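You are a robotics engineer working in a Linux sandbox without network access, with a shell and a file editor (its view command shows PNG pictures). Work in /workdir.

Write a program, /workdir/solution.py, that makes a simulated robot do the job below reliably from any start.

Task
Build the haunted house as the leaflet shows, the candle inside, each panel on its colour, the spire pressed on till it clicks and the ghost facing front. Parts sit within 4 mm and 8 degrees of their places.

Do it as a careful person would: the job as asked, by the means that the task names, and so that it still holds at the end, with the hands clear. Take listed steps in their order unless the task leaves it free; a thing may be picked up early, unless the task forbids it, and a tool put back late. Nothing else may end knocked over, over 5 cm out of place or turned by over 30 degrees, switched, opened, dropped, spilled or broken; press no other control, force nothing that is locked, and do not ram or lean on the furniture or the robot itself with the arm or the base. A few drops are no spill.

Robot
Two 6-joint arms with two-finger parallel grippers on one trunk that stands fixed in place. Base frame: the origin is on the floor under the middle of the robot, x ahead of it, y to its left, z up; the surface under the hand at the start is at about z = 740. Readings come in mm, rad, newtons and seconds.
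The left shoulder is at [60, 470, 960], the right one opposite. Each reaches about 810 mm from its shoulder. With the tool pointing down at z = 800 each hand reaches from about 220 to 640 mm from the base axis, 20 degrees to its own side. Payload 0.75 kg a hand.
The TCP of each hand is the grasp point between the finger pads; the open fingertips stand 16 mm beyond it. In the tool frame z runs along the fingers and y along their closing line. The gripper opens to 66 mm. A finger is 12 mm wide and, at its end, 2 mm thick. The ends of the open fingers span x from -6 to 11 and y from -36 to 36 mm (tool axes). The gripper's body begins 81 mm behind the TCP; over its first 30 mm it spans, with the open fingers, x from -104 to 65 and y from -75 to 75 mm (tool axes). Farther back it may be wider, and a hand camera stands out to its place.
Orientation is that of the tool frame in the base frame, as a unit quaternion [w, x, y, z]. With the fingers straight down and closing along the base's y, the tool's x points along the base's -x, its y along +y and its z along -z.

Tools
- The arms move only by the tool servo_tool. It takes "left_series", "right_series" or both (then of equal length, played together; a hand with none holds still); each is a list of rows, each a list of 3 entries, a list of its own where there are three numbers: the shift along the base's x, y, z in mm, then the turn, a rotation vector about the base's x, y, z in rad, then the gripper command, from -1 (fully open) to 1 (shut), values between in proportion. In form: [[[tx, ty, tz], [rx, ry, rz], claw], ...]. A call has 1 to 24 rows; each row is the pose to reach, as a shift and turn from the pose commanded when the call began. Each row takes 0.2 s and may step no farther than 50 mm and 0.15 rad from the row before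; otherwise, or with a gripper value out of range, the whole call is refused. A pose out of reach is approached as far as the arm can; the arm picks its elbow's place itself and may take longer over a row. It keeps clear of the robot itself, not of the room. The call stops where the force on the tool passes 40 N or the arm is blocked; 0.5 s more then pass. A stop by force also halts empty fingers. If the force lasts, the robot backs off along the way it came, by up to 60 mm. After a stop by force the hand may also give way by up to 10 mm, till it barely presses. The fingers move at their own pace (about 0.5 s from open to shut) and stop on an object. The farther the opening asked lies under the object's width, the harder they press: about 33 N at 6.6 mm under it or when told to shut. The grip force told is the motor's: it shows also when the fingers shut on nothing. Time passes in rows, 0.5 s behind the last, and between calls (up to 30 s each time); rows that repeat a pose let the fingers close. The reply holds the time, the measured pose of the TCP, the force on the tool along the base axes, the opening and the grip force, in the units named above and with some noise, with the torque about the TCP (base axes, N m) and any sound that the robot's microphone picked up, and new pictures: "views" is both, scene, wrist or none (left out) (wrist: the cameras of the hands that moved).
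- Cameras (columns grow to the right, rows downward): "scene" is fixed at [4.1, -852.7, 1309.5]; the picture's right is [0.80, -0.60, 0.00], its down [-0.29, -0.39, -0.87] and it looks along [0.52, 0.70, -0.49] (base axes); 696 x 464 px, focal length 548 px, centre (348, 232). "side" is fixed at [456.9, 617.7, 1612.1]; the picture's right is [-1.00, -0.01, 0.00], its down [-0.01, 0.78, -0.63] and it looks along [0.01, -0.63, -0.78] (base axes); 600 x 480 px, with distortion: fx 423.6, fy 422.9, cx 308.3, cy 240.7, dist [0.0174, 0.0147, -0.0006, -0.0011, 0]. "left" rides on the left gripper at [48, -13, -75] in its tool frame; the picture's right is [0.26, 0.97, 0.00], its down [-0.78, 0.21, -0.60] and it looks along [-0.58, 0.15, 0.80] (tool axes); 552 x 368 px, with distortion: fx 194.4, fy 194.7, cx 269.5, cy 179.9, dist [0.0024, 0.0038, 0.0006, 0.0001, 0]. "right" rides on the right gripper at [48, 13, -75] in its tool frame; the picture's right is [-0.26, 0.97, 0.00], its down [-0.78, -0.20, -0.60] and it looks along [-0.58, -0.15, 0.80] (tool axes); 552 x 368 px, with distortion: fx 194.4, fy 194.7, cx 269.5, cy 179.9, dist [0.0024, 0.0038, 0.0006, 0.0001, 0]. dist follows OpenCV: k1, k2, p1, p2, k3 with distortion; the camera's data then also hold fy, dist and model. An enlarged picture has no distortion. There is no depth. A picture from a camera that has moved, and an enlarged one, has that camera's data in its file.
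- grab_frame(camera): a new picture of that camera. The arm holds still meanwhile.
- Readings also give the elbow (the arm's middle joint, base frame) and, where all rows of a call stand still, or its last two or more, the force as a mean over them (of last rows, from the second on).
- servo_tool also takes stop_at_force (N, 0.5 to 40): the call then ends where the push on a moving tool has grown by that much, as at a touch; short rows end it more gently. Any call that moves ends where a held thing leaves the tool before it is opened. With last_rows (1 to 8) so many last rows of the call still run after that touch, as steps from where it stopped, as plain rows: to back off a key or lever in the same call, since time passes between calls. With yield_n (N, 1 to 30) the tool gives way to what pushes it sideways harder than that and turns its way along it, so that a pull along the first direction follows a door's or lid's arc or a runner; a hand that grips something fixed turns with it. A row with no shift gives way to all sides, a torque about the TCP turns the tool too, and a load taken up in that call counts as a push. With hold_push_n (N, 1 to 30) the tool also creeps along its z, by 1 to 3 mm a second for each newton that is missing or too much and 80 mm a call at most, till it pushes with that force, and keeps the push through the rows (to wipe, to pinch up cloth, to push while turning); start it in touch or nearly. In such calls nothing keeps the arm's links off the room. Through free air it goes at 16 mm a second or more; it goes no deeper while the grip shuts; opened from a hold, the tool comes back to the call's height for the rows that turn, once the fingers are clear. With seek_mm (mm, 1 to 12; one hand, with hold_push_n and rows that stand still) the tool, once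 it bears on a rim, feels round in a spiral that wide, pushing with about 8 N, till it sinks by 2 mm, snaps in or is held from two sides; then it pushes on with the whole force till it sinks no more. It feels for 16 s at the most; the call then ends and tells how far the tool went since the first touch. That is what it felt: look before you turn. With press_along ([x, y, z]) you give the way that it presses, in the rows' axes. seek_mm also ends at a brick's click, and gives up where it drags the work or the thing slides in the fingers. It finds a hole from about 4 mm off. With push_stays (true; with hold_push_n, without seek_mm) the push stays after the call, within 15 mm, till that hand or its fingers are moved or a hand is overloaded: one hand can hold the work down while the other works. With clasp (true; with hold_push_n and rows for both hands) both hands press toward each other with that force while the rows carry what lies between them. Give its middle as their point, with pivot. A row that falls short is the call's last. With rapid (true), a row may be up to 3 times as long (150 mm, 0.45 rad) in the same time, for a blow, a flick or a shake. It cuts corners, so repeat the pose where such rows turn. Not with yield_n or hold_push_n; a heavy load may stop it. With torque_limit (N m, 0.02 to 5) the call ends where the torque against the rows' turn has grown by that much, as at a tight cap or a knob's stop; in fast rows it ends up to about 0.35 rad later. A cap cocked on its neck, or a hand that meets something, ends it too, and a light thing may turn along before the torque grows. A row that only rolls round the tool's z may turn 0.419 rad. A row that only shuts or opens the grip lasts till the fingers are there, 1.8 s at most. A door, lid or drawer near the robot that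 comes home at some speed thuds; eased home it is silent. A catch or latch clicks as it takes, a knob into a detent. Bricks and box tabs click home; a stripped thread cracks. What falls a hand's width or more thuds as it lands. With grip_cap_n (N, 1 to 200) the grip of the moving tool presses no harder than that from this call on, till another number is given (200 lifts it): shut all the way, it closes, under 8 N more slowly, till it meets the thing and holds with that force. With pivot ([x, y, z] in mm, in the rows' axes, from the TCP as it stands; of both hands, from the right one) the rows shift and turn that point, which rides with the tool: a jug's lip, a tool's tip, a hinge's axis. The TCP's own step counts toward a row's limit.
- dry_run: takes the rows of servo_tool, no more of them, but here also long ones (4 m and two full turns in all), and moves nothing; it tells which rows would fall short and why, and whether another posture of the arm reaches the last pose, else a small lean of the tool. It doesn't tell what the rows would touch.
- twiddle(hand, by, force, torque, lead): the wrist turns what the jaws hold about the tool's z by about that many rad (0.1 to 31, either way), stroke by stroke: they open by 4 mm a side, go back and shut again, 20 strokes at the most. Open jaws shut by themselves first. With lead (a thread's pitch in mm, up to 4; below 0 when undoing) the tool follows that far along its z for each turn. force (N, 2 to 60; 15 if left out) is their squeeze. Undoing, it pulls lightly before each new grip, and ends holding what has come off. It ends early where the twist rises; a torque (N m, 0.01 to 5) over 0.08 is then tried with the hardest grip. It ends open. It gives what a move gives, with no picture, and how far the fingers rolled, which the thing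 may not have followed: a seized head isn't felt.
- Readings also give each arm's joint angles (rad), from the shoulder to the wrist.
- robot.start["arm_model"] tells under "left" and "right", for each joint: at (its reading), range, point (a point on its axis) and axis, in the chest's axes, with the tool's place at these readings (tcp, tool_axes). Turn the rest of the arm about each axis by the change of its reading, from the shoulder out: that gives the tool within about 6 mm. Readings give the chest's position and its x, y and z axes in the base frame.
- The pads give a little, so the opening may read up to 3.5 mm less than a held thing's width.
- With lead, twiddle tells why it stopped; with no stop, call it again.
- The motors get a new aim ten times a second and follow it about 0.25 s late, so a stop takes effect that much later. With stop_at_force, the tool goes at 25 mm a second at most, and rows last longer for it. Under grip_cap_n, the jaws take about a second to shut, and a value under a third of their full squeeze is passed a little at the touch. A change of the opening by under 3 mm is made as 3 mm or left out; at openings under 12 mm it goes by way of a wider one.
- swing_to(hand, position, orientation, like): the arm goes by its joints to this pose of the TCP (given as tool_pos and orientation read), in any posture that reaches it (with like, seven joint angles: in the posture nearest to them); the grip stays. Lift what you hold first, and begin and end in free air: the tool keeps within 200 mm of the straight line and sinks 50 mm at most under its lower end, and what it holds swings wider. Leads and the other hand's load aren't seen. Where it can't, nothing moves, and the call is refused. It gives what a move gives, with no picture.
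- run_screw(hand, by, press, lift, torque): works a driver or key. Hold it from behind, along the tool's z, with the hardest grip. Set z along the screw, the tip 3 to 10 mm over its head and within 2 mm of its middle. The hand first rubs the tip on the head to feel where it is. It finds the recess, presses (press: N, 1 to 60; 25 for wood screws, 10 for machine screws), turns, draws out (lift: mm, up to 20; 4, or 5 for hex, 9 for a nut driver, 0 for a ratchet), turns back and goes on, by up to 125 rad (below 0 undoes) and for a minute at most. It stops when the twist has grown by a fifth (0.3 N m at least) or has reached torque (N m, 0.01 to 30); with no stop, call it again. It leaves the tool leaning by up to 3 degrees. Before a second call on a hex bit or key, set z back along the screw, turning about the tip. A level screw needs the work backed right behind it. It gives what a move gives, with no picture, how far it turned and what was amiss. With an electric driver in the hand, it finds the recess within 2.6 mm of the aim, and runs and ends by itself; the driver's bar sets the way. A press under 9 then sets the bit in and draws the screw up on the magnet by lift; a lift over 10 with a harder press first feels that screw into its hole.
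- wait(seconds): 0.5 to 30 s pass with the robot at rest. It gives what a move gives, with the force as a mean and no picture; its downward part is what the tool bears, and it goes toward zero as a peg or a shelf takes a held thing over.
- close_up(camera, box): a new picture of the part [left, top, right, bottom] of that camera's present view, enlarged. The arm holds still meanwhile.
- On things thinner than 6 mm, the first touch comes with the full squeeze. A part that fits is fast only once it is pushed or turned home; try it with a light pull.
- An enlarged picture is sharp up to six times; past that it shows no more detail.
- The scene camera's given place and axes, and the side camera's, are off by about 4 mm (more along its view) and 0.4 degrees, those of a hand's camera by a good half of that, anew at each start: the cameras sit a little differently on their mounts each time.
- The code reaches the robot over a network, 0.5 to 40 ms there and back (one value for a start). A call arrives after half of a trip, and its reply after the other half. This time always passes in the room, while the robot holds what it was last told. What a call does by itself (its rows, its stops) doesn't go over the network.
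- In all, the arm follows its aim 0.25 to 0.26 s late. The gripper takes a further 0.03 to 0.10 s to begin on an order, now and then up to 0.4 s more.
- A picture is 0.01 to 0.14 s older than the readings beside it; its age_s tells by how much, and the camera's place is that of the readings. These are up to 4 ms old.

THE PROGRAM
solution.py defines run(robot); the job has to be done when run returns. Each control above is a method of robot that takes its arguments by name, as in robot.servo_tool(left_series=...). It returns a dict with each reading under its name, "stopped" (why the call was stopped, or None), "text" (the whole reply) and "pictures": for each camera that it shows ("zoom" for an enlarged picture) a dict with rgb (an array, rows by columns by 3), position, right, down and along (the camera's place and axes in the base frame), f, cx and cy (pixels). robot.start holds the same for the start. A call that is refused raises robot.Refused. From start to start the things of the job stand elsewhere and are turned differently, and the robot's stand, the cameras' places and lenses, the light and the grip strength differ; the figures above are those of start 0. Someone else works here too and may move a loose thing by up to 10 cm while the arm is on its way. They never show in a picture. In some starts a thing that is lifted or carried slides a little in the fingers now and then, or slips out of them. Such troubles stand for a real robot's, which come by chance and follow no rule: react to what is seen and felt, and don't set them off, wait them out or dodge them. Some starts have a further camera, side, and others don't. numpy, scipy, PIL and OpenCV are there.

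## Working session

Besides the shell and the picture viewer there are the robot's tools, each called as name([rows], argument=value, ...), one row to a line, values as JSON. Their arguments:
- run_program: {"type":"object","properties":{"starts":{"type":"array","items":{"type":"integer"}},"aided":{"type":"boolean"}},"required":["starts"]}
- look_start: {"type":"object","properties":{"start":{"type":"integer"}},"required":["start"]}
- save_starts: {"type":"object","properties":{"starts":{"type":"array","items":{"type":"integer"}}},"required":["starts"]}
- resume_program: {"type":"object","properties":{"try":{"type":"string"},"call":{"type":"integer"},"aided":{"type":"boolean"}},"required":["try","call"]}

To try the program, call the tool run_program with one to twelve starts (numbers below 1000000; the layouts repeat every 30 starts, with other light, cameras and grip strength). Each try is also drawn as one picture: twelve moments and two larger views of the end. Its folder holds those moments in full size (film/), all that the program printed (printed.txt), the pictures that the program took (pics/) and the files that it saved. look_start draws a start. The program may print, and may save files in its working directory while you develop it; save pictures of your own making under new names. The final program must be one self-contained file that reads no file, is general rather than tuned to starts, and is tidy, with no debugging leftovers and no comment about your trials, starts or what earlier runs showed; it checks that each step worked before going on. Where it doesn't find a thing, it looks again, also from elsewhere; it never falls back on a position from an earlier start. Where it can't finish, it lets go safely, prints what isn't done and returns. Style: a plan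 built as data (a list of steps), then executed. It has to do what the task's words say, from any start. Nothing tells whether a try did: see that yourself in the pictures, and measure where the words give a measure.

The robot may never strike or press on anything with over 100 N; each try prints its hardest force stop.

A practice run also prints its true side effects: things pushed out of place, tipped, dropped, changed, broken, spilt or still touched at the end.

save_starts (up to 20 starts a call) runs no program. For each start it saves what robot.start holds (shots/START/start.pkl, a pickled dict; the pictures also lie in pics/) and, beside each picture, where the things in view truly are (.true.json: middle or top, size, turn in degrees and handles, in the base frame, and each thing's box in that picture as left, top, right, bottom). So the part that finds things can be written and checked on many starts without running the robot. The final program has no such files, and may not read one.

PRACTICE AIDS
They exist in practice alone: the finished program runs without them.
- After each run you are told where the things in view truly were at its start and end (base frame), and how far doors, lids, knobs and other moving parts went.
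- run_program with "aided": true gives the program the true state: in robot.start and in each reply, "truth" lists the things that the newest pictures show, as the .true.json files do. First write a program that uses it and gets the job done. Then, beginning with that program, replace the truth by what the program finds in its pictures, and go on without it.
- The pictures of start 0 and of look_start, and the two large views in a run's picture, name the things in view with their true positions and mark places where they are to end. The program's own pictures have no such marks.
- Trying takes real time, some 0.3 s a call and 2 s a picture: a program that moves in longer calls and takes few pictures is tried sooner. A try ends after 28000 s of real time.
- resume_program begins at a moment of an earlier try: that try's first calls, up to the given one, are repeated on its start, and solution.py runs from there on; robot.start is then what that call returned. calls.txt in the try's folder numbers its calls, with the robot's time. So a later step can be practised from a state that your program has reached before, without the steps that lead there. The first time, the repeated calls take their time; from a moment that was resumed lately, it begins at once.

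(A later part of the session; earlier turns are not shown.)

View /workdir/v/a.png

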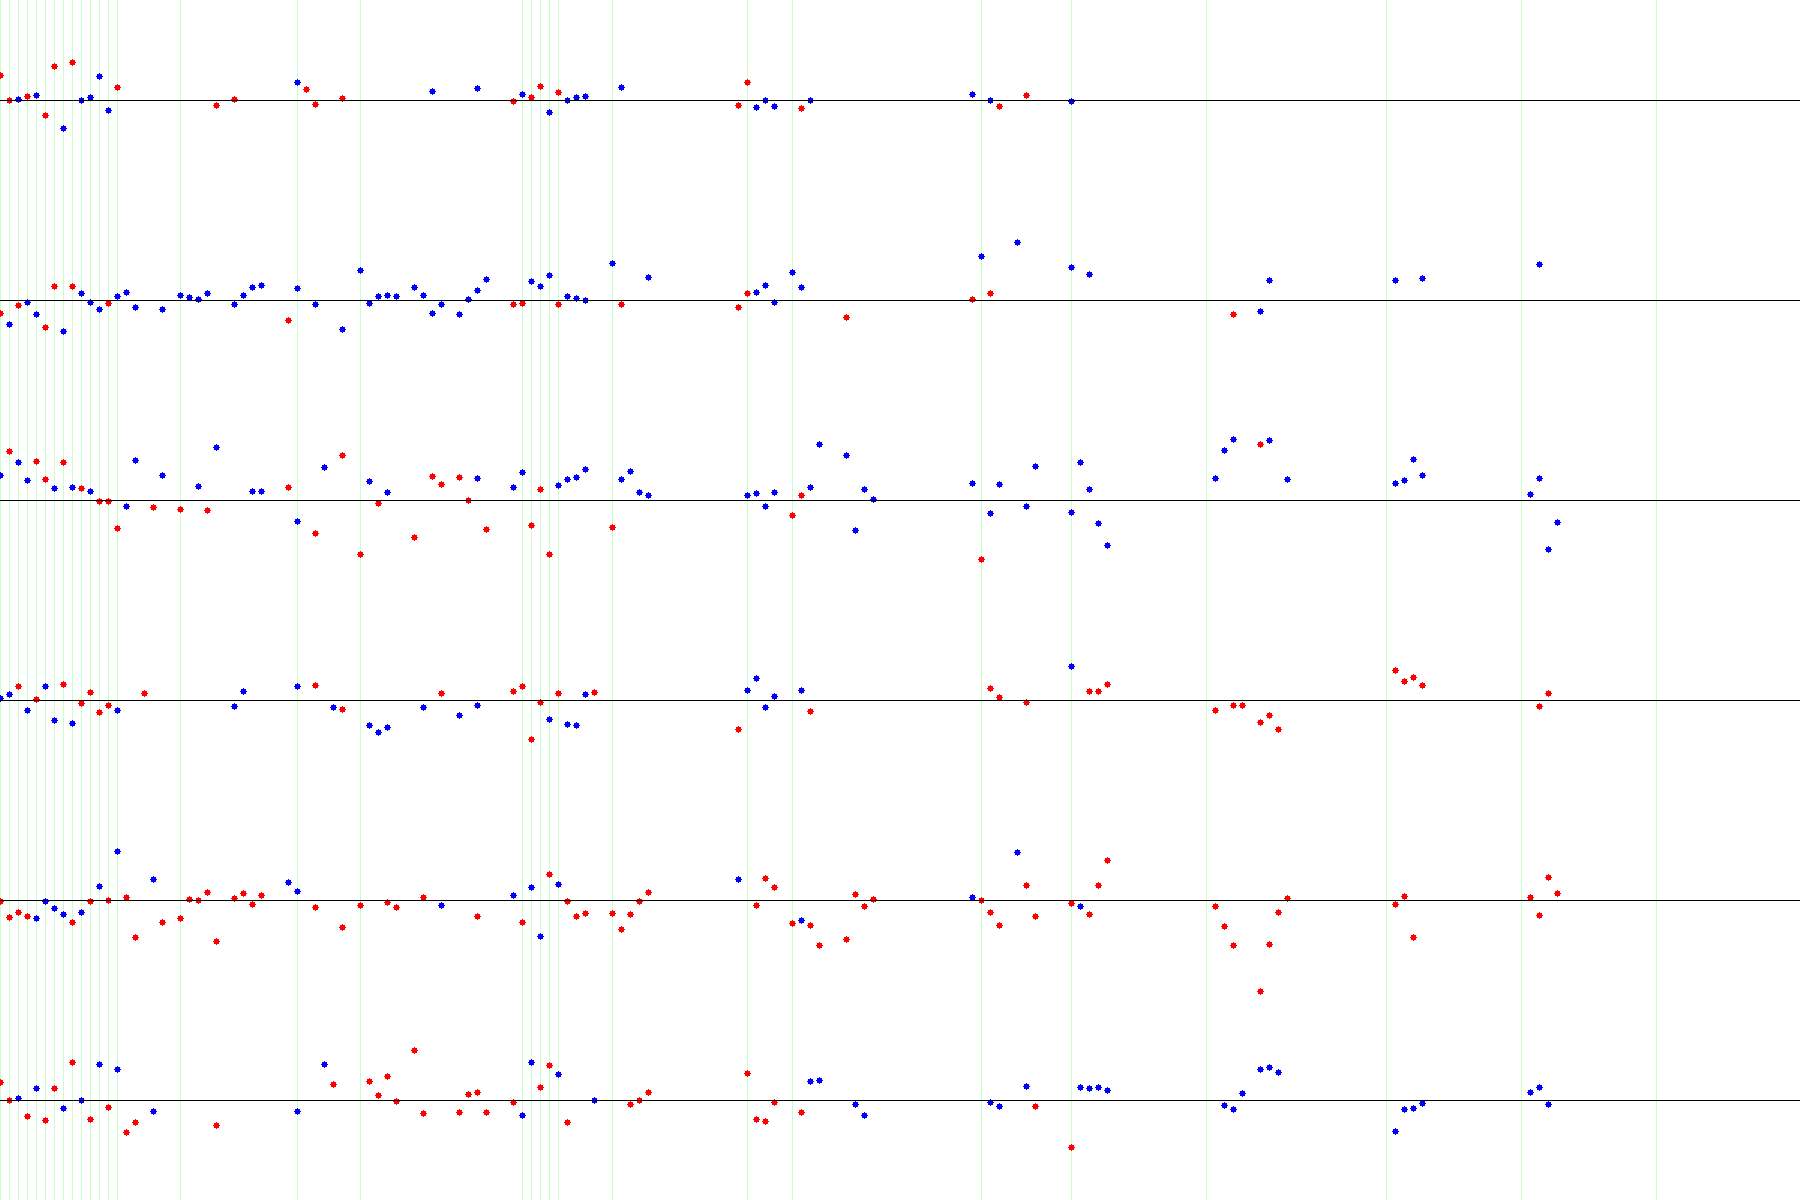

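```bash
cd /workdir && wc -l src/*.py dev/*.py && cat src/a_math.py src/b_models.py
```

```text
   222 src/a_math.py
   199 src/b_models.py
   377 src/c_world.py
   251 src/d_see.py
   125 src/e_scene.py
   144 src/f_move.py
   281 src/g_find.py
   217 src/h_route.py
   217 src/i_handle.py
     3 dev/core.py
    39 dev/dbg.py
    26 dev/exp_full.py
    19 dev/fake.py
    12 dev/fol.py
    67 dev/hooks.py
    23 dev/lay.py
    13 dev/mont.py
    33 dev/off.py
    16 dev/plot.py
    34 dev/rect.py
    16 dev/refit.py
     2 dev/sub.py
    16 dev/t1.py
    23 dev/t10.py
    46 dev/t11.py
    17 dev/t12.py
    18 dev/t13.py
    31 dev/t14.py
    34 dev/t15.py
    19 dev/t16.py
     7 dev/t17.py
    24 dev/t18.py
    37 dev/t19.py
    10 dev/t2.py
     5 dev/t20.py
    15 dev/t21.py
    25 dev/t22.py
    35 dev/t23.py
    13 dev/t24.py
    14 dev/t25.py
    26 dev/t26.py
    11 dev/t27.py
     3 dev/t27x.py
    13 dev/t28.py
    13 dev/t29.py
    64 dev/t3.py
    14 dev/t30.py
    32 dev/t31.py
    18 dev/t32.py
    29 dev/t33.py
    31 dev/t4.py
    17 dev/t5.py
     6 dev/t6.py
     9 dev/t7.py
    29 dev/t8.py
    33 dev/t9.py
    67 dev/xl.py
  3140 total
"""Builds the haunted house kit with two soft arms and their hand cameras.

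Every thing is modelled as convex solids. Their outlines are fitted to the hand cameras' pictures,
and one Kalman filter holds the things' poses together with the arms' calibration. The job itself
is the list PLAN at the end of this file. Lengths are in mm, angles in rad unless named degrees.
"""
import functools
import itertools
from dataclasses import dataclass

import cv2
import numpy as np
from scipy.spatial import ConvexHull
from scipy.spatial.transform import Rotation

DEG = np.pi / 180
UP = np.array([0.0, 0.0, 1.0])


class Trouble(Exception):
    """A step did not work out."""


class Lost(Trouble):
    """A thing is not where it is believed to be."""


# ---------------------------------------------------------------- poses

def rot_x(a):
    c, s = np.cos(a), np.sin(a)
    return np.array([[1, 0, 0], [0, c, -s], [0, s, c]])


def rot_y(a):
    c, s = np.cos(a), np.sin(a)
    return np.array([[c, 0, s], [0, 1, 0], [-s, 0, c]])


def rot_z(a):
    c, s = np.cos(a), np.sin(a)
    return np.array([[c, -s, 0], [s, c, 0], [0, 0, 1]])


def rotation(vector):
    return cv2.Rodrigues(np.asarray(vector, float))[0]


def rotvec(R):
    return Rotation.from_matrix(R).as_rotvec()


def pose(p=(0, 0, 0), R=np.eye(3)):
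    T = np.eye(4)
    T[:3, :3], T[:3, 3] = R, p
    return T


def flat_pose(x, y, z, yaw=0.0):
    return pose((x, y, z), rot_z(yaw))


def flat_poses(places, yaws):
    T = np.tile(np.eye(4), (len(places), 1, 1))
    T[:, :3, 3] = places
    T[:, 0, 0] = T[:, 1, 1] = np.cos(yaws)
    T[:, 1, 0], T[:, 0, 1] = np.sin(yaws), -np.sin(yaws)
    return T


def inverse(T):
    return pose(-T[:3, :3].T @ T[:3, 3], T[:3, :3].T)


def apply(T, points):
    return np.asarray(points) @ T[:3, :3].T + T[:3, 3]


def raised(T, height):
    return pose(height * UP) @ T


def yaw_of(T):
    return np.arctan2(T[1, 0], T[0, 0])


def from_twist(x):
    return pose(x[:3], rotation(x[3:]))


def to_twist(T):
    return np.r_[T[:3, 3], rotvec(T[:3, :3])]


def gap(A, B):
    """The shift and the turn from pose A to pose B, in the axes they are given in."""
    return np.r_[B[:3, 3] - A[:3, 3], rotvec(B[:3, :3] @ A[:3, :3].T)]


def between(A, B, share):
    x = gap(A, B) * share
    return pose(A[:3, 3] + x[:3], rotation(x[3:]) @ A[:3, :3])


def adjoint(T):
    """Maps a twist in the frame T to the frame that T is given in."""
    A = np.zeros((6, 6))
    A[:3, :3] = A[3:, 3:] = T[:3, :3]
    A[:3, 3:] = np.cross(T[:3, 3], T[:3, :3].T).T
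    return A


def unit(v):
    return v / (np.linalg.norm(v, axis=-1, keepdims=True) + 1e-12)


def norm(v):
    return float(np.linalg.norm(v))


def spread(shift, lift, tilt, turn):
    """Standard deviations of a pose: sideways and upward in mm, tilt and turn in degrees."""
    return np.array([shift, shift, lift, tilt * DEG, tilt * DEG, turn * DEG])


def tool_axes(heading, tilt):
    """The tool pointing down, then tilted so that its fingers lean towards the heading."""
    return rot_z(heading) @ rot_y(np.pi - tilt)


# ---------------------------------------------------------------- solids

BLACK_LEVEL = 14.0


def log_colour(rgb):
    return np.log(np.asarray(rgb, float) + BLACK_LEVEL)


class Solid:
    """A convex piece of a thing, with its colour; without one it only hides and obstructs."""

    def __init__(self, points, colour=None, sharp=True):
        points = np.asarray(points, float)
        hull = ConvexHull(points)
        faces = hull.equations
        self.planes = faces[np.unique(faces.round(5), axis=0, return_index=True)[1]]
        self.corners = points[hull.vertices]
        self.middle, self.half = (self.corners.min(0) + self.corners.max(0)) / 2, np.ptp(self.corners, axis=0) / 2
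        self.radius = np.linalg.norm(self.corners - self.middle, axis=1).max()
        self.colour = None if colour is None else log_colour(colour)
        self.sharp = sharp
        ends, normals = [], []
        for i, triangle in enumerate(hull.simplices):
            for k, j in enumerate(hull.neighbors[i]):
                if j > i and faces[i, :3] @ faces[j, :3] < 0.99999:
                    ends.append(points[np.delete(triangle, k)])
                    normals.append(faces[[i, j], :3])
        self.ends, self.normals = np.array(ends), np.array(normals)
        self.triangles, self.triangle_normals = points[hull.simplices], faces[:, :3]

    def distance(self, points):
        """How far the points lie outside at the least; negative inside."""
        return (points @ self.planes[:, :3].T + self.planes[:, 3]).max(-1)

    def ridges(self, spacing):
        """The corners, and points along the sharp edges."""
        sharp = (self.normals[:, 0] * self.normals[:, 1]).sum(1) < 0.85
        return np.concatenate([self.corners] + [np.linspace(a, b, int(norm(b - a) / spacing) + 2) for a, b in self.ends[sharp]])

    def hit(self, eye, rays):
        """The distance along each ray to this solid (inf for a miss), and the normal there."""
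        slope = rays @ self.planes[:, :3].T
        reach = -(self.planes[:, :3] @ eye + self.planes[:, 3]) / np.where(slope == 0, 1e-12, slope)
        entries = np.where(slope < 0, reach, -np.inf)
        enter, leave = entries.max(1), np.where(slope >= 0, reach, np.inf).min(1)
        return (np.where((enter < leave) & (leave > 0), np.maximum(enter, 0), np.inf),
                self.planes[entries.argmax(1), :3])


def block(size, z0, z1, colour=None, at=(0, 0), sharp=True):
    return loft([(z0, *size), (z1, *size)], colour, at, sharp)


def loft(sections, colour=None, at=(0, 0), sharp=True):
    """The hull of rectangles (z, length, width)."""
    return Solid([(at[0] + i * a / 2, at[1] + j * b / 2, z)
                  for z, a, b in sections for i in (-1, 1) for j in (-1, 1)], colour, sharp)


def lathe(rings, colour=None, at=(0, 0), squash=1.0, sides=24, sharp=True):
    """The hull of circles (z, radius)."""
    turns = np.arange(sides) * 2 * np.pi / sides
    grow = 2 / (1 + np.cos(np.pi / sides))
    return Solid([(at[0] + r * grow * np.cos(t), at[1] + squash * r * grow * np.sin(t), z)
                  for z, r in rings for t in turns], colour, sharp)


def slab(outline, thickness, colour=None, y=0.0, sharp=True):
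    """An upright board with this outline (x, z)."""
    return Solid([(x, y + j * thickness / 2, z) for x, z in outline for j in (-1, 1)], colour, sharp)


def skin(solids, spacing):
    """Points spread over the outside of the solids, with their normals and their solids' numbers."""
    points, normals, owners = [], [], []
    random = np.random.default_rng(0)
    for k, solid in enumerate(solids):
        a, b, c = solid.triangles.transpose(1, 0, 2)
        area = np.linalg.norm(np.cross(b - a, c - a), axis=1) / 2
        count = max(4, int(area.sum() / spacing ** 2))
        pick = np.searchsorted(area.cumsum(), (np.arange(count) + 0.5) / count * area.sum())
        weights = random.dirichlet(np.ones(3), count)
        p, n = np.einsum('ij,ijk->ik', weights, solid.triangles[pick]), solid.triangle_normals[pick]
        outside = np.ones(count, bool)
        for other in solids:
            if other is not solid:
                outside &= other.distance(p + 0.01 * n) > 0
        points.append(p[outside])
        normals.append(n[outside])
        owners.append(np.full(outside.sum(), k))
    return np.concatenate(points), np.concatenate(normals), np.concatenate(owners)


# ---------------------------------------------------------------- the kit

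TABLE_Z, BOARD_Z, LAWN_Z = 740.0, 760.0, 770.0
TABLE = (185, 176, 145)
LAWN, HOLE, STONE, WOOD = (112, 121, 82), (32, 33, 23), (192, 185, 162), (192, 161, 110)
ORANGE, GREEN, YELLOW, PURPLE = (232, 133, 48), (125, 185, 78), (238, 203, 55), (155, 106, 175)
BLACK, SLATE, BARK, WHITE = (62, 59, 55), (86, 79, 86), (106, 82, 64), (233, 226, 197)
GOLD, RIND, WAX, FLAME = (223, 174, 70), (235, 115, 42), (226, 220, 189), (255, 205, 90)


@dataclass(eq=False)
class Model:
    """A thing's shape, with z up from the plane that it sits on when it is in its place."""
    solids: list
    turns: int = 1          # in how many turns about z it looks the same; 0 if it is round
    entry: float = 0.0      # how far it goes down from the first touch until it sits
    grasps: list = ()       # more of them follow from its turns
    leans: tuple = (0,)     # by how many degrees about its x it is tipped when it rests on a flat top
    stands: bool = False    # whether it can be set down on the way
    bother: float = 3.5     # what it costs to change hands or grasps on the way

    def __post_init__(self):
        self.corners = np.concatenate([solid.corners for solid in self.solids])
        self.low, self.high = self.corners.min(0), self.corners.max(0)
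        self.middle = (self.low + self.high) / 2
        self.radius = np.linalg.norm(self.corners - self.middle, axis=1).max()

    def cloud(self):
        cloud = np.concatenate([skin(self.solids, 7)[0]] + [solid.ridges(3.5) for solid in self.solids])
        return cloud[np.unique(np.round(cloud / 3), axis=0, return_index=True)[1]]

    def rests(self):
        """Its poses at rest on the plane z = 0, with its middle over the origin."""
        turned = [pose(R=rot_x(lean * DEG)) @ pose(-self.middle) for lean in self.leans]
        return [raised(T, -apply(T, self.corners)[:, 2].min()) for T in turned]

    def alike(self, T):
        """The poses in which it looks as it does in this one."""
        count = self.turns or 18
        return np.array([T @ flat_pose(0, 0, 0, 2 * np.pi * k / count) for k in range(count)])


@dataclass
class Grasp:
    pose: np.ndarray        # of the tool, in the thing's frame
    width: float
    cost: float


def grasps(spots, width, tilts=range(-70, 71, 10), headings=(0,), cost=0.0, short=0.0):
    """Grasps with the pads on these spots (x, z), or some mm short; the fingers close level and across the heading."""
    found = []
    for (x, z), heading, tilt in itertools.product(spots, headings, tilts):
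        R = tool_axes(heading * DEG, tilt * DEG)
        found.append(Grasp(pose(np.array([x, 0, z]) - R @ (PAD + short * UP), R), width, cost + 0.3 * (tilt < -5)))
    return found


PAD = np.array([2.5, 0.0, 7.0])


def tenon(length, width, depth, colour, chamfer=2.0):
    return loft([(-depth, length - 2 * chamfer, width - 2 * chamfer), (3 - depth, length, width), (0, length, width)], colour)


def holes(size, places, z=0.0):
    return [block(size, z - 1, z + 0.02, HOLE, at) for at in places]


def base_model():
    solids = [block((280, 220), -30, 0, LAWN), lathe([(-1, 19.8), (0.02, 19.8)], (57, 61, 42), (0, 40), sides=32),
              lathe([(0, 3), (9, 3), (13, 1.5)], (173, 150, 100), (-50, -56), sides=12, sharp=False)]
    solids += holes((12.8, 12.8), [(-50, -10), (50, -10), (-50, 90), (50, 90), (106, -25.6)])
    solids += holes((20.8, 6.8), [(-108, 40)]) + holes((56.8, 6.8), [(-85, -95), (85, -95)])
    solids += [block((76, 10), -1, 0.3, ORANGE, (0, -10)), block((76, 10), -1, 0.3, GREEN, (0, 90)),
               block((10, 76), -1, 0.3, YELLOW, (-50, 40)), block((10, 76), -1, 0.3, PURPLE, (50, 40))]
    solids += [lathe([(-1, 11), (0.3, 11)], STONE, at, squash=8.5 / 11)
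               for at in ((3, -34.5), (-3, -55.5), (3, -76.5), (-3, -97.5))]
    return Model(solids)


def candle_model():
    return Model([lathe([(0, 17), (2, 19), (34.5, 19), (36, 17.5)], WAX, sides=32),
                  lathe([(36, 2.1), (42, 4.2), (50, 2.4), (55, 0.4)], FLAME, sides=12)],
                 0, 13, grasps([(0, 26)], 38), stands=True)


def post_model():
    return Model([block((20, 20), 0, 100, BLACK), tenon(12, 12, 13, BLACK),
                  lathe([(100, 4), (106, 4), (113, 1.9)], BLACK, sides=16)],
                 4, 13, grasps([(0, 76)], 20) + grasps([(0, 88)], 20, cost=0.6)
                 + grasps([(0, 55)], 20, (-70, -55, -40, 40, 55, 70), cost=0.6, short=5), (0, 90), bother=6)


def panel_model(colour):
    return Model([loft([(0, 85, 2), (3, 89, 4), (99, 89, 4)], colour)],
                 2, 100, grasps([(0, 83)], 4) + grasps([(-16, 85), (16, 85)], 4, cost=0.2) + grasps([(-35, 85), (35, 85)], 4, cost=1), bother=8)


def ceiling_model():
    solids = [block((130, 130), 0, 5, WOOD), loft([(5, 16, 16), (63, 16, 16), (69, 10.2, 10.2)], WOOD),
              lathe([(69, 3.9), (83, 3.9), (88, 2)], WOOD, sides=16)]
    solids += [lathe([(4, 5), (5.02, 5)], (95, 80, 60), (x, y), sides=16) for x in (-50, 50) for y in (-50, 50)]
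    return Model(solids, 4, 13, grasps([(0, 42)], 16), bother=15)


def roof_model():
    return Model([loft([(0, 148, 148), (46, 32, 32)], SLATE), block((32, 32), 46, 70, BLACK)] + holes((16.8, 16.8), [(0, 0)], 70),
                 4, 83, grasps([(0, 59)], 32), bother=15)


def spire_model():
    return Model([lathe([(0, 11.7), (14.5, 12), (18, 9.5), (22.5, 3.7)], GOLD), lathe([(22.5, 3.7), (40, 1.2)], GOLD, sides=12)],
                 0, 13, grasps([(0, 15.5)], 24), stands=True)


def pumpkin_model():
    body = [(0, 12), (1.5, 15), (7, 18.7), (13, 20.3), (20, 20.3), (27, 18.7), (31.5, 15), (33, 11)]
    return Model([lathe(body, RIND), lathe([(33, 2.9), (40, 2)], (60, 65, 35), sides=8)],
                 0, 13, grasps([(0, 17)], 41), stands=True)


FACE = np.array([(-4.5, -12.6, 39), (4.5, -12.6, 39), (0, -14.0, 29)])


def ghost_model(faced):
    """With its face and its square foot, or round while it is not known where the face is."""
    solids = [lathe([(22, 14.2), (35, 13.7), (42, 12.7), (48, 11), (52.5, 6.5), (54, 3)], WHITE),
              lathe([(0, 16.3), (22, 14.2)], WHITE, sharp=False)]
    if faced:
        dot = lathe([(-2, 2.3), (0.8, 2.3)], sides=12).corners
        solids += [tenon(12, 12, 12, WHITE)] + [Solid(apply(pose(at, rot_x(np.pi / 2)), dot), HOLE) for at in FACE]
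    else:
        solids += [lathe([(-12, 5), (0, 7)], WHITE, sides=12, sharp=False)]
    headings = range(0, 360, 15) if faced else (0,)
    return Model(solids, int(faced), 12, grasps([(0, 30)], 28, range(-105, 106, 15), headings, short=3), (0, 97), stands=True, bother=5)


def tree_model():
    outlines = [[(-15.8, 0), (15.8, 0), (7, 20.5), (-7, 20.5)], [(-7, 20.5), (7, 20.5), (4.3, 80), (-4.3, 80)],
                [(-4.3, 80), (4.3, 80), (0, 115)]]
    for branch in ([(5.9, 44.5), (18.6, 52), (26.7, 71.5), (5.4, 55)], [(4.8, 69.5), (14.5, 76.5), (20.3, 96), (4.3, 80)]):
        outlines += [branch, [(-x, z) for x, z in branch]]
    return Model([slab(outline, 6, BARK) for outline in outlines] + [tenon(20, 6, 13, BARK, 1.5)], 2, 13,
                 grasps([(0, 52), (0, 75)], 6) + grasps([(-11, 84), (11, 84)], 6, cost=0.5)
                 + grasps([(0, 30)], 6, (-60, -50, -40, 40, 50, 60, 70), cost=0.3))


def fence_model():
    solids = [block((80, 6), 0, 5, WHITE), block((80, 6), 20.5, 25.5, WHITE), tenon(56, 6, 13, WHITE, 1.5)]
    solids += [loft([(0, 8.2, 5.4), (33, 8.2, 5.4), (40, 0.4, 0.4)], WHITE, (x, 0)) for x in (np.arange(6) - 2.5) * 13.9]
    return Model(solids, 2, 13, grasps([(0, 23)], 6) + grasps([(-28, 23), (28, 23)], 6, cost=0.4))


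def post_rack_model():
    return Model([block((230, 120), -20, 0, WOOD, (0, -35))] + holes((12.8, 12.8), [(x, 0) for x in (-87, -29, 29, 87)] + [(57, -67)]))


def panel_rack_model():
    return Model([block((248, 190), -20, 0, WOOD)] + holes((89.8, 4.8), [(-62, y) for y in (-72, -24, 24, 72)])
                 + holes((56.8, 6.8), [(62, -72), (62, 0)]) + holes((20.8, 6.8), [(62, 72)]))


def kit():
    post, fence = post_model(), fence_model()
    return {'base': base_model(), 'post rack': post_rack_model(), 'panel rack': panel_rack_model(),
            'post 1': post, 'post 2': post, 'post 3': post, 'post 4': post, 'fence 1': fence, 'fence 2': fence,
            'yellow panel': panel_model(YELLOW), 'green panel': panel_model(GREEN),
            'orange panel': panel_model(ORANGE), 'purple panel': panel_model(PURPLE),
            'roof': roof_model(), 'ceiling': ceiling_model(), 'tree': tree_model(), 'spire': spire_model(),
            'pumpkin': pumpkin_model(), 'candle': candle_model(), 'ghost': ghost_model(False)}


RACKED = {
    'post rack': {**{f'post {k + 1}': (58 * k - 87, 0, 0) for k in range(4)}, 'spire': (-56, -68, 0)},
    'panel rack': {'purple panel': (-62, -72, -14), 'green panel': (-62, -24, -14), 'orange panel': (-62, 24, -14),
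                   'yellow panel': (-62, 72, -14), 'fence 1': (62, -72, 0), 'fence 2': (62, 0, 0), 'tree': (62, 72, 0)}}
SPARE_HOLE = (57, -67, 0)


@functools.lru_cache(None)
def fingers_model(opening):
    sections = ((17, (-3, 8.5), 2), (-42, (-25, 30), 22), (-77, (-20, 24), 25))
    return Model([Solid([(x, side * (opening / 2 + y), z) for z, xs, thickness in sections for x in xs for y in (0, thickness)])
                  for side in (-1, 1)])


@functools.lru_cache(None)
def hand_model(opening):
    boxes = [((-23, 16), (-76, 76), (-77, -96)), ((38, 66), (-26, 26), (-64, -91)),
             ((-105, -25), (-24, 24), (-93, -136)), ((-33, 33), (-33, 33), (-96, -230))]
    return Model(fingers_model(opening).solids + [Solid(list(itertools.product(*box))) for box in boxes])


FOREARM = Model([block((60, 60), 0, 300)])
```

```bash
cd /workdir && cat src/c_world.py
```

```text
# ---------------------------------------------------------------- what is known

class Belief:
    """One Kalman filter over the errors of all arms and things."""

    def __init__(self):
        self.cover = np.zeros((0, 0))
        self.members = []

    def enrol(self, member, deviations):
        n, k = len(self.cover), len(deviations)
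        self.cover = np.pad(self.cover, (0, k))
        member.span = np.arange(n, n + k)
        self.members.append(member)
        self.loosen(member.span, np.diag(np.square(deviations)))

    def fade(self, span, keep):
        self.cover[span, :] *= keep
        self.cover[:, span] *= keep

    def transform(self, span, A):
        self.cover[span, :] = A @ self.cover[span, :]
        self.cover[:, span] = self.cover[:, span] @ A.T

    def loosen(self, span, cover):
        self.cover[np.ix_(span, span)] += cover

    def correct(self, H, measured, information, noise):
        """Takes in a measured twist H x, known with this information and this further noise."""
        S = H @ self.cover @ H.T + noise
        weight = np.linalg.solve(np.eye(6) + information @ S, information)
        lever = self.cover @ H.T
        step = lever @ weight @ measured
        self.cover = self.cover - lever @ weight @ lever.T
        self.cover = (self.cover + self.cover.T) / 2 + np.diag((0.03 * step) ** 2)
        for member in self.members:
            member.absorb(step[member.span])


class Thing:
    """A rigid thing, posed relative to its holder: the room (None), another thing or an arm."""

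    def __init__(self, belief, name, model):
        self.belief, self.name, self.model = belief, name, model
        self.holder, self.local, self.placed = None, np.eye(4), False
        belief.enrol(self, np.zeros(6))

    @property
    def pose(self):
        return self.local if self.holder is None else self.holder.pose @ self.local

    @property
    def found(self):
        return self.placed and (not isinstance(self.holder, Thing) or self.holder.found)

    def put(self, holder, local, deviations):
        self.holder, self.local, self.placed = holder, local, True
        self.belief.fade(self.span, 0)
        self.loosen(deviations)

    def loosen(self, deviations):
        """Adds doubt about its pose, given in its holder's axes; in a hand it turns about the pads."""
        A = adjoint(inverse(self.local) @ pose(PAD if isinstance(self.holder, Arm) else self.local[:3, 3]))
        self.belief.loosen(self.span, A @ np.diag(np.square(deviations)) @ A.T)

    def hand_to(self, holder, deviations):
        self.put(holder, self.pose if holder is None else inverse(holder.pose) @ self.pose, deviations)

    def count_as(self, T):
        """Takes the one of its alike poses that is nearest to T for its pose."""
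        turn = min(self.model.alike(np.eye(4)), key=lambda turn: norm(gap(self.pose @ turn, T)[3:]))
        self.local = self.local @ turn
        self.belief.transform(self.span, adjoint(inverse(turn)))

    def absorb(self, step):
        self.local = self.local @ from_twist(step)

    def jacobian(self):
        """How the filter's errors move this thing, as twists in the base frame."""
        J = np.zeros((6, len(self.belief.cover))) if self.holder is None else self.holder.jacobian()
        J[:, self.span] = adjoint(self.pose)
        return J


# ---------------------------------------------------------------- the arms

class Chain:
    """An arm's nominal kinematics: waist, shoulder, elbow, forearm roll, wrist pitch and roll."""

    def __init__(self, model, chest):
        real = [0, 1, 3, 4, 5, 6]
        points, at = np.array(model['point']), np.array(model['at'])[real]
        self.limits = np.array(model['range'])[real]
        self.shoulder = points[1] + chest
        self.sign = np.sign(model['axis'][0][2])
        self.upper = (rot_z(self.sign * at[0]) @ rot_y(at[1])).T @ (points[3] - points[1]) * [1, 0, 1]
        self.lean = np.arctan2(self.upper[0], self.upper[2])
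        self.fore = norm(points[5] - points[3])
        self.hand = norm(np.array(model['tcp']) - points[5])

    def links(self, q):
        """The tool's pose, a point on each joint's axis with the axis, and the forearm's pose."""
        s = self.sign
        A = rot_z(s * q[0])
        elbow = self.shoulder + A @ rot_y(q[1]) @ self.upper
        B = A @ rot_y(q[1] + q[2])
        wrist = elbow + B[:, 2] * self.fore
        C = B @ rot_z(s * q[3])
        R = C @ rot_y(q[4]) @ rot_z(s * q[5])
        return (pose(wrist + R[:, 2] * self.hand, R),
                np.array([self.shoulder, self.shoulder, elbow, wrist, wrist, wrist]),
                np.array([s * UP, A[:, 1], A[:, 1], s * B[:, 2], C[:, 1], s * R[:, 2]]), pose(elbow, C))

    def forward(self, q):
        return self.links(q)[0]

    def jacobian(self, q, point):
        """The shift of a point that rides with the tool, and the tool's turn, for each joint."""
        _, pivots, axes, _ = self.links(q)
        return np.c_[np.cross(axes, point - pivots), axes].T

    def angles(self, T):
        """The joint angles for tool poses, with the elbow up and the wrist bent forward."""
        w = T[..., :3, 3] - T[..., :3, 2] * self.hand - self.shoulder
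        upper, s = norm(self.upper), self.sign
        bend = np.arccos(np.clip(((w * w).sum(-1) - upper ** 2 - self.fore ** 2) / (2 * upper * self.fore), -1, 1))
        heading = np.arctan2(w[..., 1], w[..., 0])
        pitch = (np.arctan2(np.hypot(w[..., 0], w[..., 1]), w[..., 2])
                 - np.arctan2(self.fore * np.sin(bend), upper + self.fore * np.cos(bend)))
        ch, sh, cp, sp = (f(a)[..., None] for a in (heading, pitch + bend) for f in (np.cos, np.sin))
        ahead = ch * T[..., 0, :3] + sh * T[..., 1, :3]
        x, y, z = cp * ahead - sp * T[..., 2, :3], ch * T[..., 1, :3] - sh * T[..., 0, :3], sp * ahead + cp * T[..., 2, :3]
        return np.stack([s * heading, pitch - self.lean, bend + self.lean, s * np.arctan2(y[..., 2], x[..., 2]),
                         np.arccos(np.clip(z[..., 2], -1, 1)), s * np.arctan2(z[..., 1], -z[..., 0])], -1)

    def strain(self, q):
        """How awkward postures are: stretched, near a singular wrist or twisted; inf beyond the limits."""
        bend, pitch = q[..., 2] - self.lean, q[..., 4]
        allowed = ((q > self.limits[:, 0] + 0.1) & (q < self.limits[:, 1] - [0.1, 0.06, 0.1, 0.1, 0.1, 0.1])).all(-1)
        allowed &= (bend > 0.2) & (pitch > 0.22) & (pitch < 1.85 + 0.4 * np.cos(q[..., 5]))
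        cost = (np.maximum(0.8 - bend, 0) / 0.3) ** 2 + (np.maximum(0.7 - pitch, 0) / 0.3) ** 2
        return np.where(allowed, cost + 0.08 * q[..., 3] ** 2 + 0.04 * q[..., 5] ** 2, np.inf)

    def within(self, q):
        """The nearest posture that is not stretched, singular or at a limit."""
        low, high = self.limits.T + [[0.08], [-0.05]]
        low[2], low[4], high[4] = self.lean + 0.15, 0.2, 1.9 + 0.4 * np.cos(q[5])
        return np.clip(q, low, high)

    def weight(self, q):
        """Roughly the torque of the arm's own weight on each joint, in N m."""
        T, pivots, axes, _ = self.links(q)
        shoulder, elbow, wrist = pivots[1:4]
        masses = [(0.8, shoulder + 0.7 * (elbow - shoulder), 2), (0.73, elbow + 0.63 * (wrist - elbow), 4),
                  (0.9, apply(T, (-5, 0, -120)), 6)]
        torque = np.zeros(6)
        for mass, centre, joints in masses:
            arm = centre - pivots[:joints]
            torque[:joints] += 9.81e-3 * mass * (arm[:, 0] * axes[:joints, 1] - arm[:, 1] * axes[:joints, 0])
        return torque


class Arm:
    """One arm: its readings, what it truly does, and moves that make up for its joints' friction."""

    ZERO, SAG, SLACK, STAND, MOUNT = (slice(k, k + 6) for k in range(0, 30, 6))
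    SLACK_SIZE = np.array([1.2, 0.8, 0.8, 1.5, 1.5, 2.0]) * 1e-3
    STIFFNESS = np.array([100.0, 130.0, 110.0, 25.0, 25.0, 10.0])

    def __init__(self, robot, belief, side):
        self.robot, self.belief, self.side = robot, belief, side
        start = robot.start
        model = start['arm_model'][side]
        self.chain = Chain(model, np.array(start['chest position']))
        self.flank = np.sign(self.chain.shoulder[1])
        self.errors = np.zeros(30)
        belief.enrol(self, np.r_[np.array([1.2, 0.6, 0.6, 3, 3, 3]) * DEG, 0, 5e-4, 1e-3, 5e-3, 5e-3, 5e-3,
                                 self.SLACK_SIZE, spread(4, 3, 0.3, 0), spread(1.8, 1.8, 0.25, 0.25)])
        self.lens = start['pictures'][side]
        self.read(start)
        self.q = np.array(model['at'])[[0, 1, 3, 4, 5, 6]]
        self.mount = inverse(self.chain.forward(self.q)) @ camera_pose(self.lens)
        self.command = self.chain.forward(self.q)
        self.in_step = False
        self.band_shift = np.zeros((2, 6))
        self.claw, self.held, self.held_width, self.stopped = -1.0, None, 0.0, None
        self.balance = np.zeros(3)

    # what it truly does

    def read(self, reply):
        side = self.side
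        self.opening, self.grip_force = reply[side + '_opening'], reply[side + '_grip_force']
        self.force = np.array(reply.get(side + '_mean force', reply[side + '_ft_force']))
        self.q = np.array(reply[side + '_joint angles'])[[0, 1, 3, 4, 5, 6]]
        self.refine(pose(reply[side + '_tool_pos'],
                         Rotation.from_quat(np.roll(reply[side + '_orientation'], -1)).as_matrix()), 1e-3)

    def refine(self, T, angle_noise):
        """Sharpens the rounded joint readings by the tool pose that was read with them."""
        scale = np.r_[[1 / 0.1] * 3, [1 / angle_noise] * 3]
        J = self.chain.jacobian(self.q, T[:3, 3]) * scale[:, None]
        miss = gap(self.chain.forward(self.q), T) * scale
        self.q = self.q + np.linalg.solve(J.T @ J + np.eye(6) / 1e-3 ** 2, J.T @ miss)

    def true_angles(self, q):
        e = self.errors
        return q + e[self.ZERO] + e[self.SLACK] + e[self.SAG] * self.chain.weight(q)

    def stand(self):
        return pose(self.chain.shoulder) @ from_twist(self.errors[self.STAND]) @ pose(-self.chain.shoulder)

    def pose_at(self, q):
        return self.stand() @ self.chain.forward(self.true_angles(q))

    @property
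    def pose(self):
        return self.pose_at(self.q)

    def body(self, q, opening=None):
        """The posed models of the hand and the forearm at these readings."""
        hand, _, _, forearm = self.chain.links(self.true_angles(q))
        stand = self.stand()
        return [(stand @ hand, hand_model(round(self.opening if opening is None else opening))), (stand @ forearm, FOREARM)]

    @property
    def eye(self):
        """The camera's true pose in the tool frame."""
        return self.mount @ from_twist(self.errors[self.MOUNT])

    def absorb(self, step):
        self.errors += step

    def jacobian(self, of_camera=False):
        J = np.zeros((6, len(self.belief.cover)))
        joints = self.chain.jacobian(self.true_angles(self.q), np.zeros(3))
        J[:, self.span] = np.c_[joints, joints * self.chain.weight(self.q), joints, adjoint(pose(self.chain.shoulder)),
                                adjoint(self.pose @ self.eye) * of_camera]
        return J

    def posture(self, T):
        """The readings at which the tool truly has this pose."""
        angles = self.chain.angles(inverse(self.stand()) @ T)
        return 2 * angles - self.true_angles(angles)

    def postures(self, poses):
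        """Roughly the readings for many tool poses."""
        return self.chain.angles(inverse(self.stand()) @ poses) - self.errors[self.ZERO]

    def strain(self, poses):
        return self.chain.strain(self.postures(poses))

    def forearm_at(self, T):
        return self.chain.links(self.chain.angles(T))[3], FOREARM

    # moving

    def band(self, q):
        """How far each joint reads off its command while it rises (row 0) and falls (row 1)."""
        w = self.chain.weight(q)
        return self.band_shift + 1e-3 * np.array([[-2.5, -2 + 1.1 * w[1], -6, -3 + 8 * w[3], -4 + 8 * w[4], -4],
                                                  [2.5, 6 + 4.9 * w[1], 12, 3 + 8 * w[3], 6 + 8 * w[4], 4]])

    def lag(self):
        """How far each joint reads off its command now."""
        J = self.chain.jacobian(self.q, self.command[:3, 3])
        scale = np.r_[1, 1, 1, 200, 200, 200]
        lag = np.zeros(6)
        for _ in range(3):
            miss = gap(self.command, self.chain.forward(self.q - lag)) * scale
            lag += np.linalg.solve((J.T * scale ** 2) @ J + 25 * np.eye(6), (J.T * scale) @ miss)
        return lag

    def moved(self, reply):
        before = self.q
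        self.read(reply)
        keep = np.exp(-np.abs(self.q - before).max() / 0.15) * 0.9
        span = self.span[self.SLACK]
        self.errors[self.SLACK] *= keep
        self.belief.fade(span, keep)
        self.belief.loosen(span, np.diag(self.SLACK_SIZE ** 2 * (1 - keep ** 2)))
        self.stopped, self.text = reply['stopped'], reply['text']
        if self.stopped:
            self.in_step = False

    def get_in_step(self):
        """Rows count from the commanded pose, which a stop leaves unknown; a swing on the spot sets it anew."""
        T = self.chain.forward(self.q - self.band(self.q).mean(0))
        try:
            reply = self.robot.swing_to(hand=self.side, position=T[:3, 3].tolist(), like=np.insert(self.q, 2, 0).tolist(),
                                        orientation=np.roll(Rotation.from_matrix(T[:3, :3]).as_quat(), 1).tolist())
        except self.robot.Refused:
            return
        self.command, self.in_step = T, True
        self.moved(reply)

    def play(self, commands, claws=None, **options):
        """Sends commanded tool poses as rows; False if the robot stopped them."""
        claws = [self.claw] * len(commands) if claws is None else claws
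        rows, last = [], self.command
        for T, claw in zip(commands, claws):
            x = gap(last, T)
            parts = int(max(norm(x[:3]) / 48, norm(x[3:]) / 0.14)) + 1
            rows += [(between(last, T, (k + 1) / parts), claw) for k in range(parts)]
            last = T
        for first in range(0, len(rows), 24):
            series = [[*np.reshape(gap(self.command, T), (2, 3)).tolist(), float(claw)] for T, claw in rows[first:first + 24]]
            reply = self.robot.servo_tool(**{self.side + '_series': series}, **options)
            self.command, self.claw = rows[first:first + 24][-1]
            self.moved(reply)
            if self.stopped:
                return False
        return True

    def follow(self, path, free=True, push=np.zeros(3), rest=1):
        """Leads the joints through these readings, each one ahead by its friction and by a push."""
        lag = self.lag()
        if not self.in_step:
            band = self.band(self.q)
            lag = np.clip(lag, band[0], band[1]) if free else lag
            self.command = self.chain.forward(self.q - lag)
        path = np.array([self.q] + list(path))
        ways, commands = np.zeros(6), []
        for k in range(1, len(path)):
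            ahead = path[min(k + 2, len(path) - 1)] - path[k - 1]
            ways = np.where(np.abs(ahead) > 6e-4, np.sign(ahead), ways)
            band = self.band(path[k])
            wanted = np.where(ways > 0, band[0], np.where(ways < 0, band[1], np.clip(lag, band[0], band[1])))
            if k == 1 and np.abs(wanted - lag).max() > 8e-3:
                commands.append(self.chain.forward(path[0] - lag - 0.9 * (wanted - lag)))
            lag = wanted
            give = self.chain.jacobian(path[k], self.chain.forward(path[k])[:3, 3])[:3].T @ push / 1e3 / self.STIFFNESS
            commands.append(self.chain.forward(path[k] - lag + give))
        done = self.play(commands + commands[-1:] * rest)
        if done and free:
            slid = (self.q - path[0]) * ways > 1.5e-3
            miss = np.clip(self.q - path[-1], -0.006, 0.006)
            for row, way in enumerate((1, -1)):
                stuck = (ways == way) & ~slid & (miss * way < -1.5e-3)
                self.band_shift[row] += 0.5 * miss * ((ways == way) & slid | stuck)
        return done

    def line(self, goal, step, start=None):
        """Readings along the straight line to a true pose, or None where it can't be followed."""
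        q = self.q if start is None else start
        origin = self.pose_at(q)
        x = gap(origin, goal)
        count = int(max(norm(x[:3]), norm(x[3:]) * 250) / step) + 1
        path = []
        for k in range(count):
            last, q = q, self.posture(between(origin, goal, (k + 1) / count))
            if q[2] < self.chain.lean + 0.05 or np.abs(q - last).max() > 0.5:
                return None
            path.append(q)
        return path

    def glide(self, goal, step=12.0, **options):
        path = self.line(goal, step)
        if path is None:
            raise Trouble(f'the {self.side} arm cannot follow its line')
        return self.follow(path, **options)

    def settle(self, goal, point=np.zeros(3), sideways=0.5, upward=1.5, tries=5):
        """Corrects until a point of the tool is this near its aim; True if it got there."""
        for attempt in range(tries + 1):
            miss = apply(goal, point) - apply(self.pose, point)
            if norm(miss[:2]) < sideways and abs(miss[2]) < upward and norm(gap(self.pose, goal)[3:]) < 0.012:
                return True
            if attempt < tries:
                self.glide(goal)
        return False

    def fingers(self, opening, rows=2):
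        claw = float(np.clip(1 - opening / 33, -1, 1))
        self.play([self.command] * rows, [claw] * rows)
```

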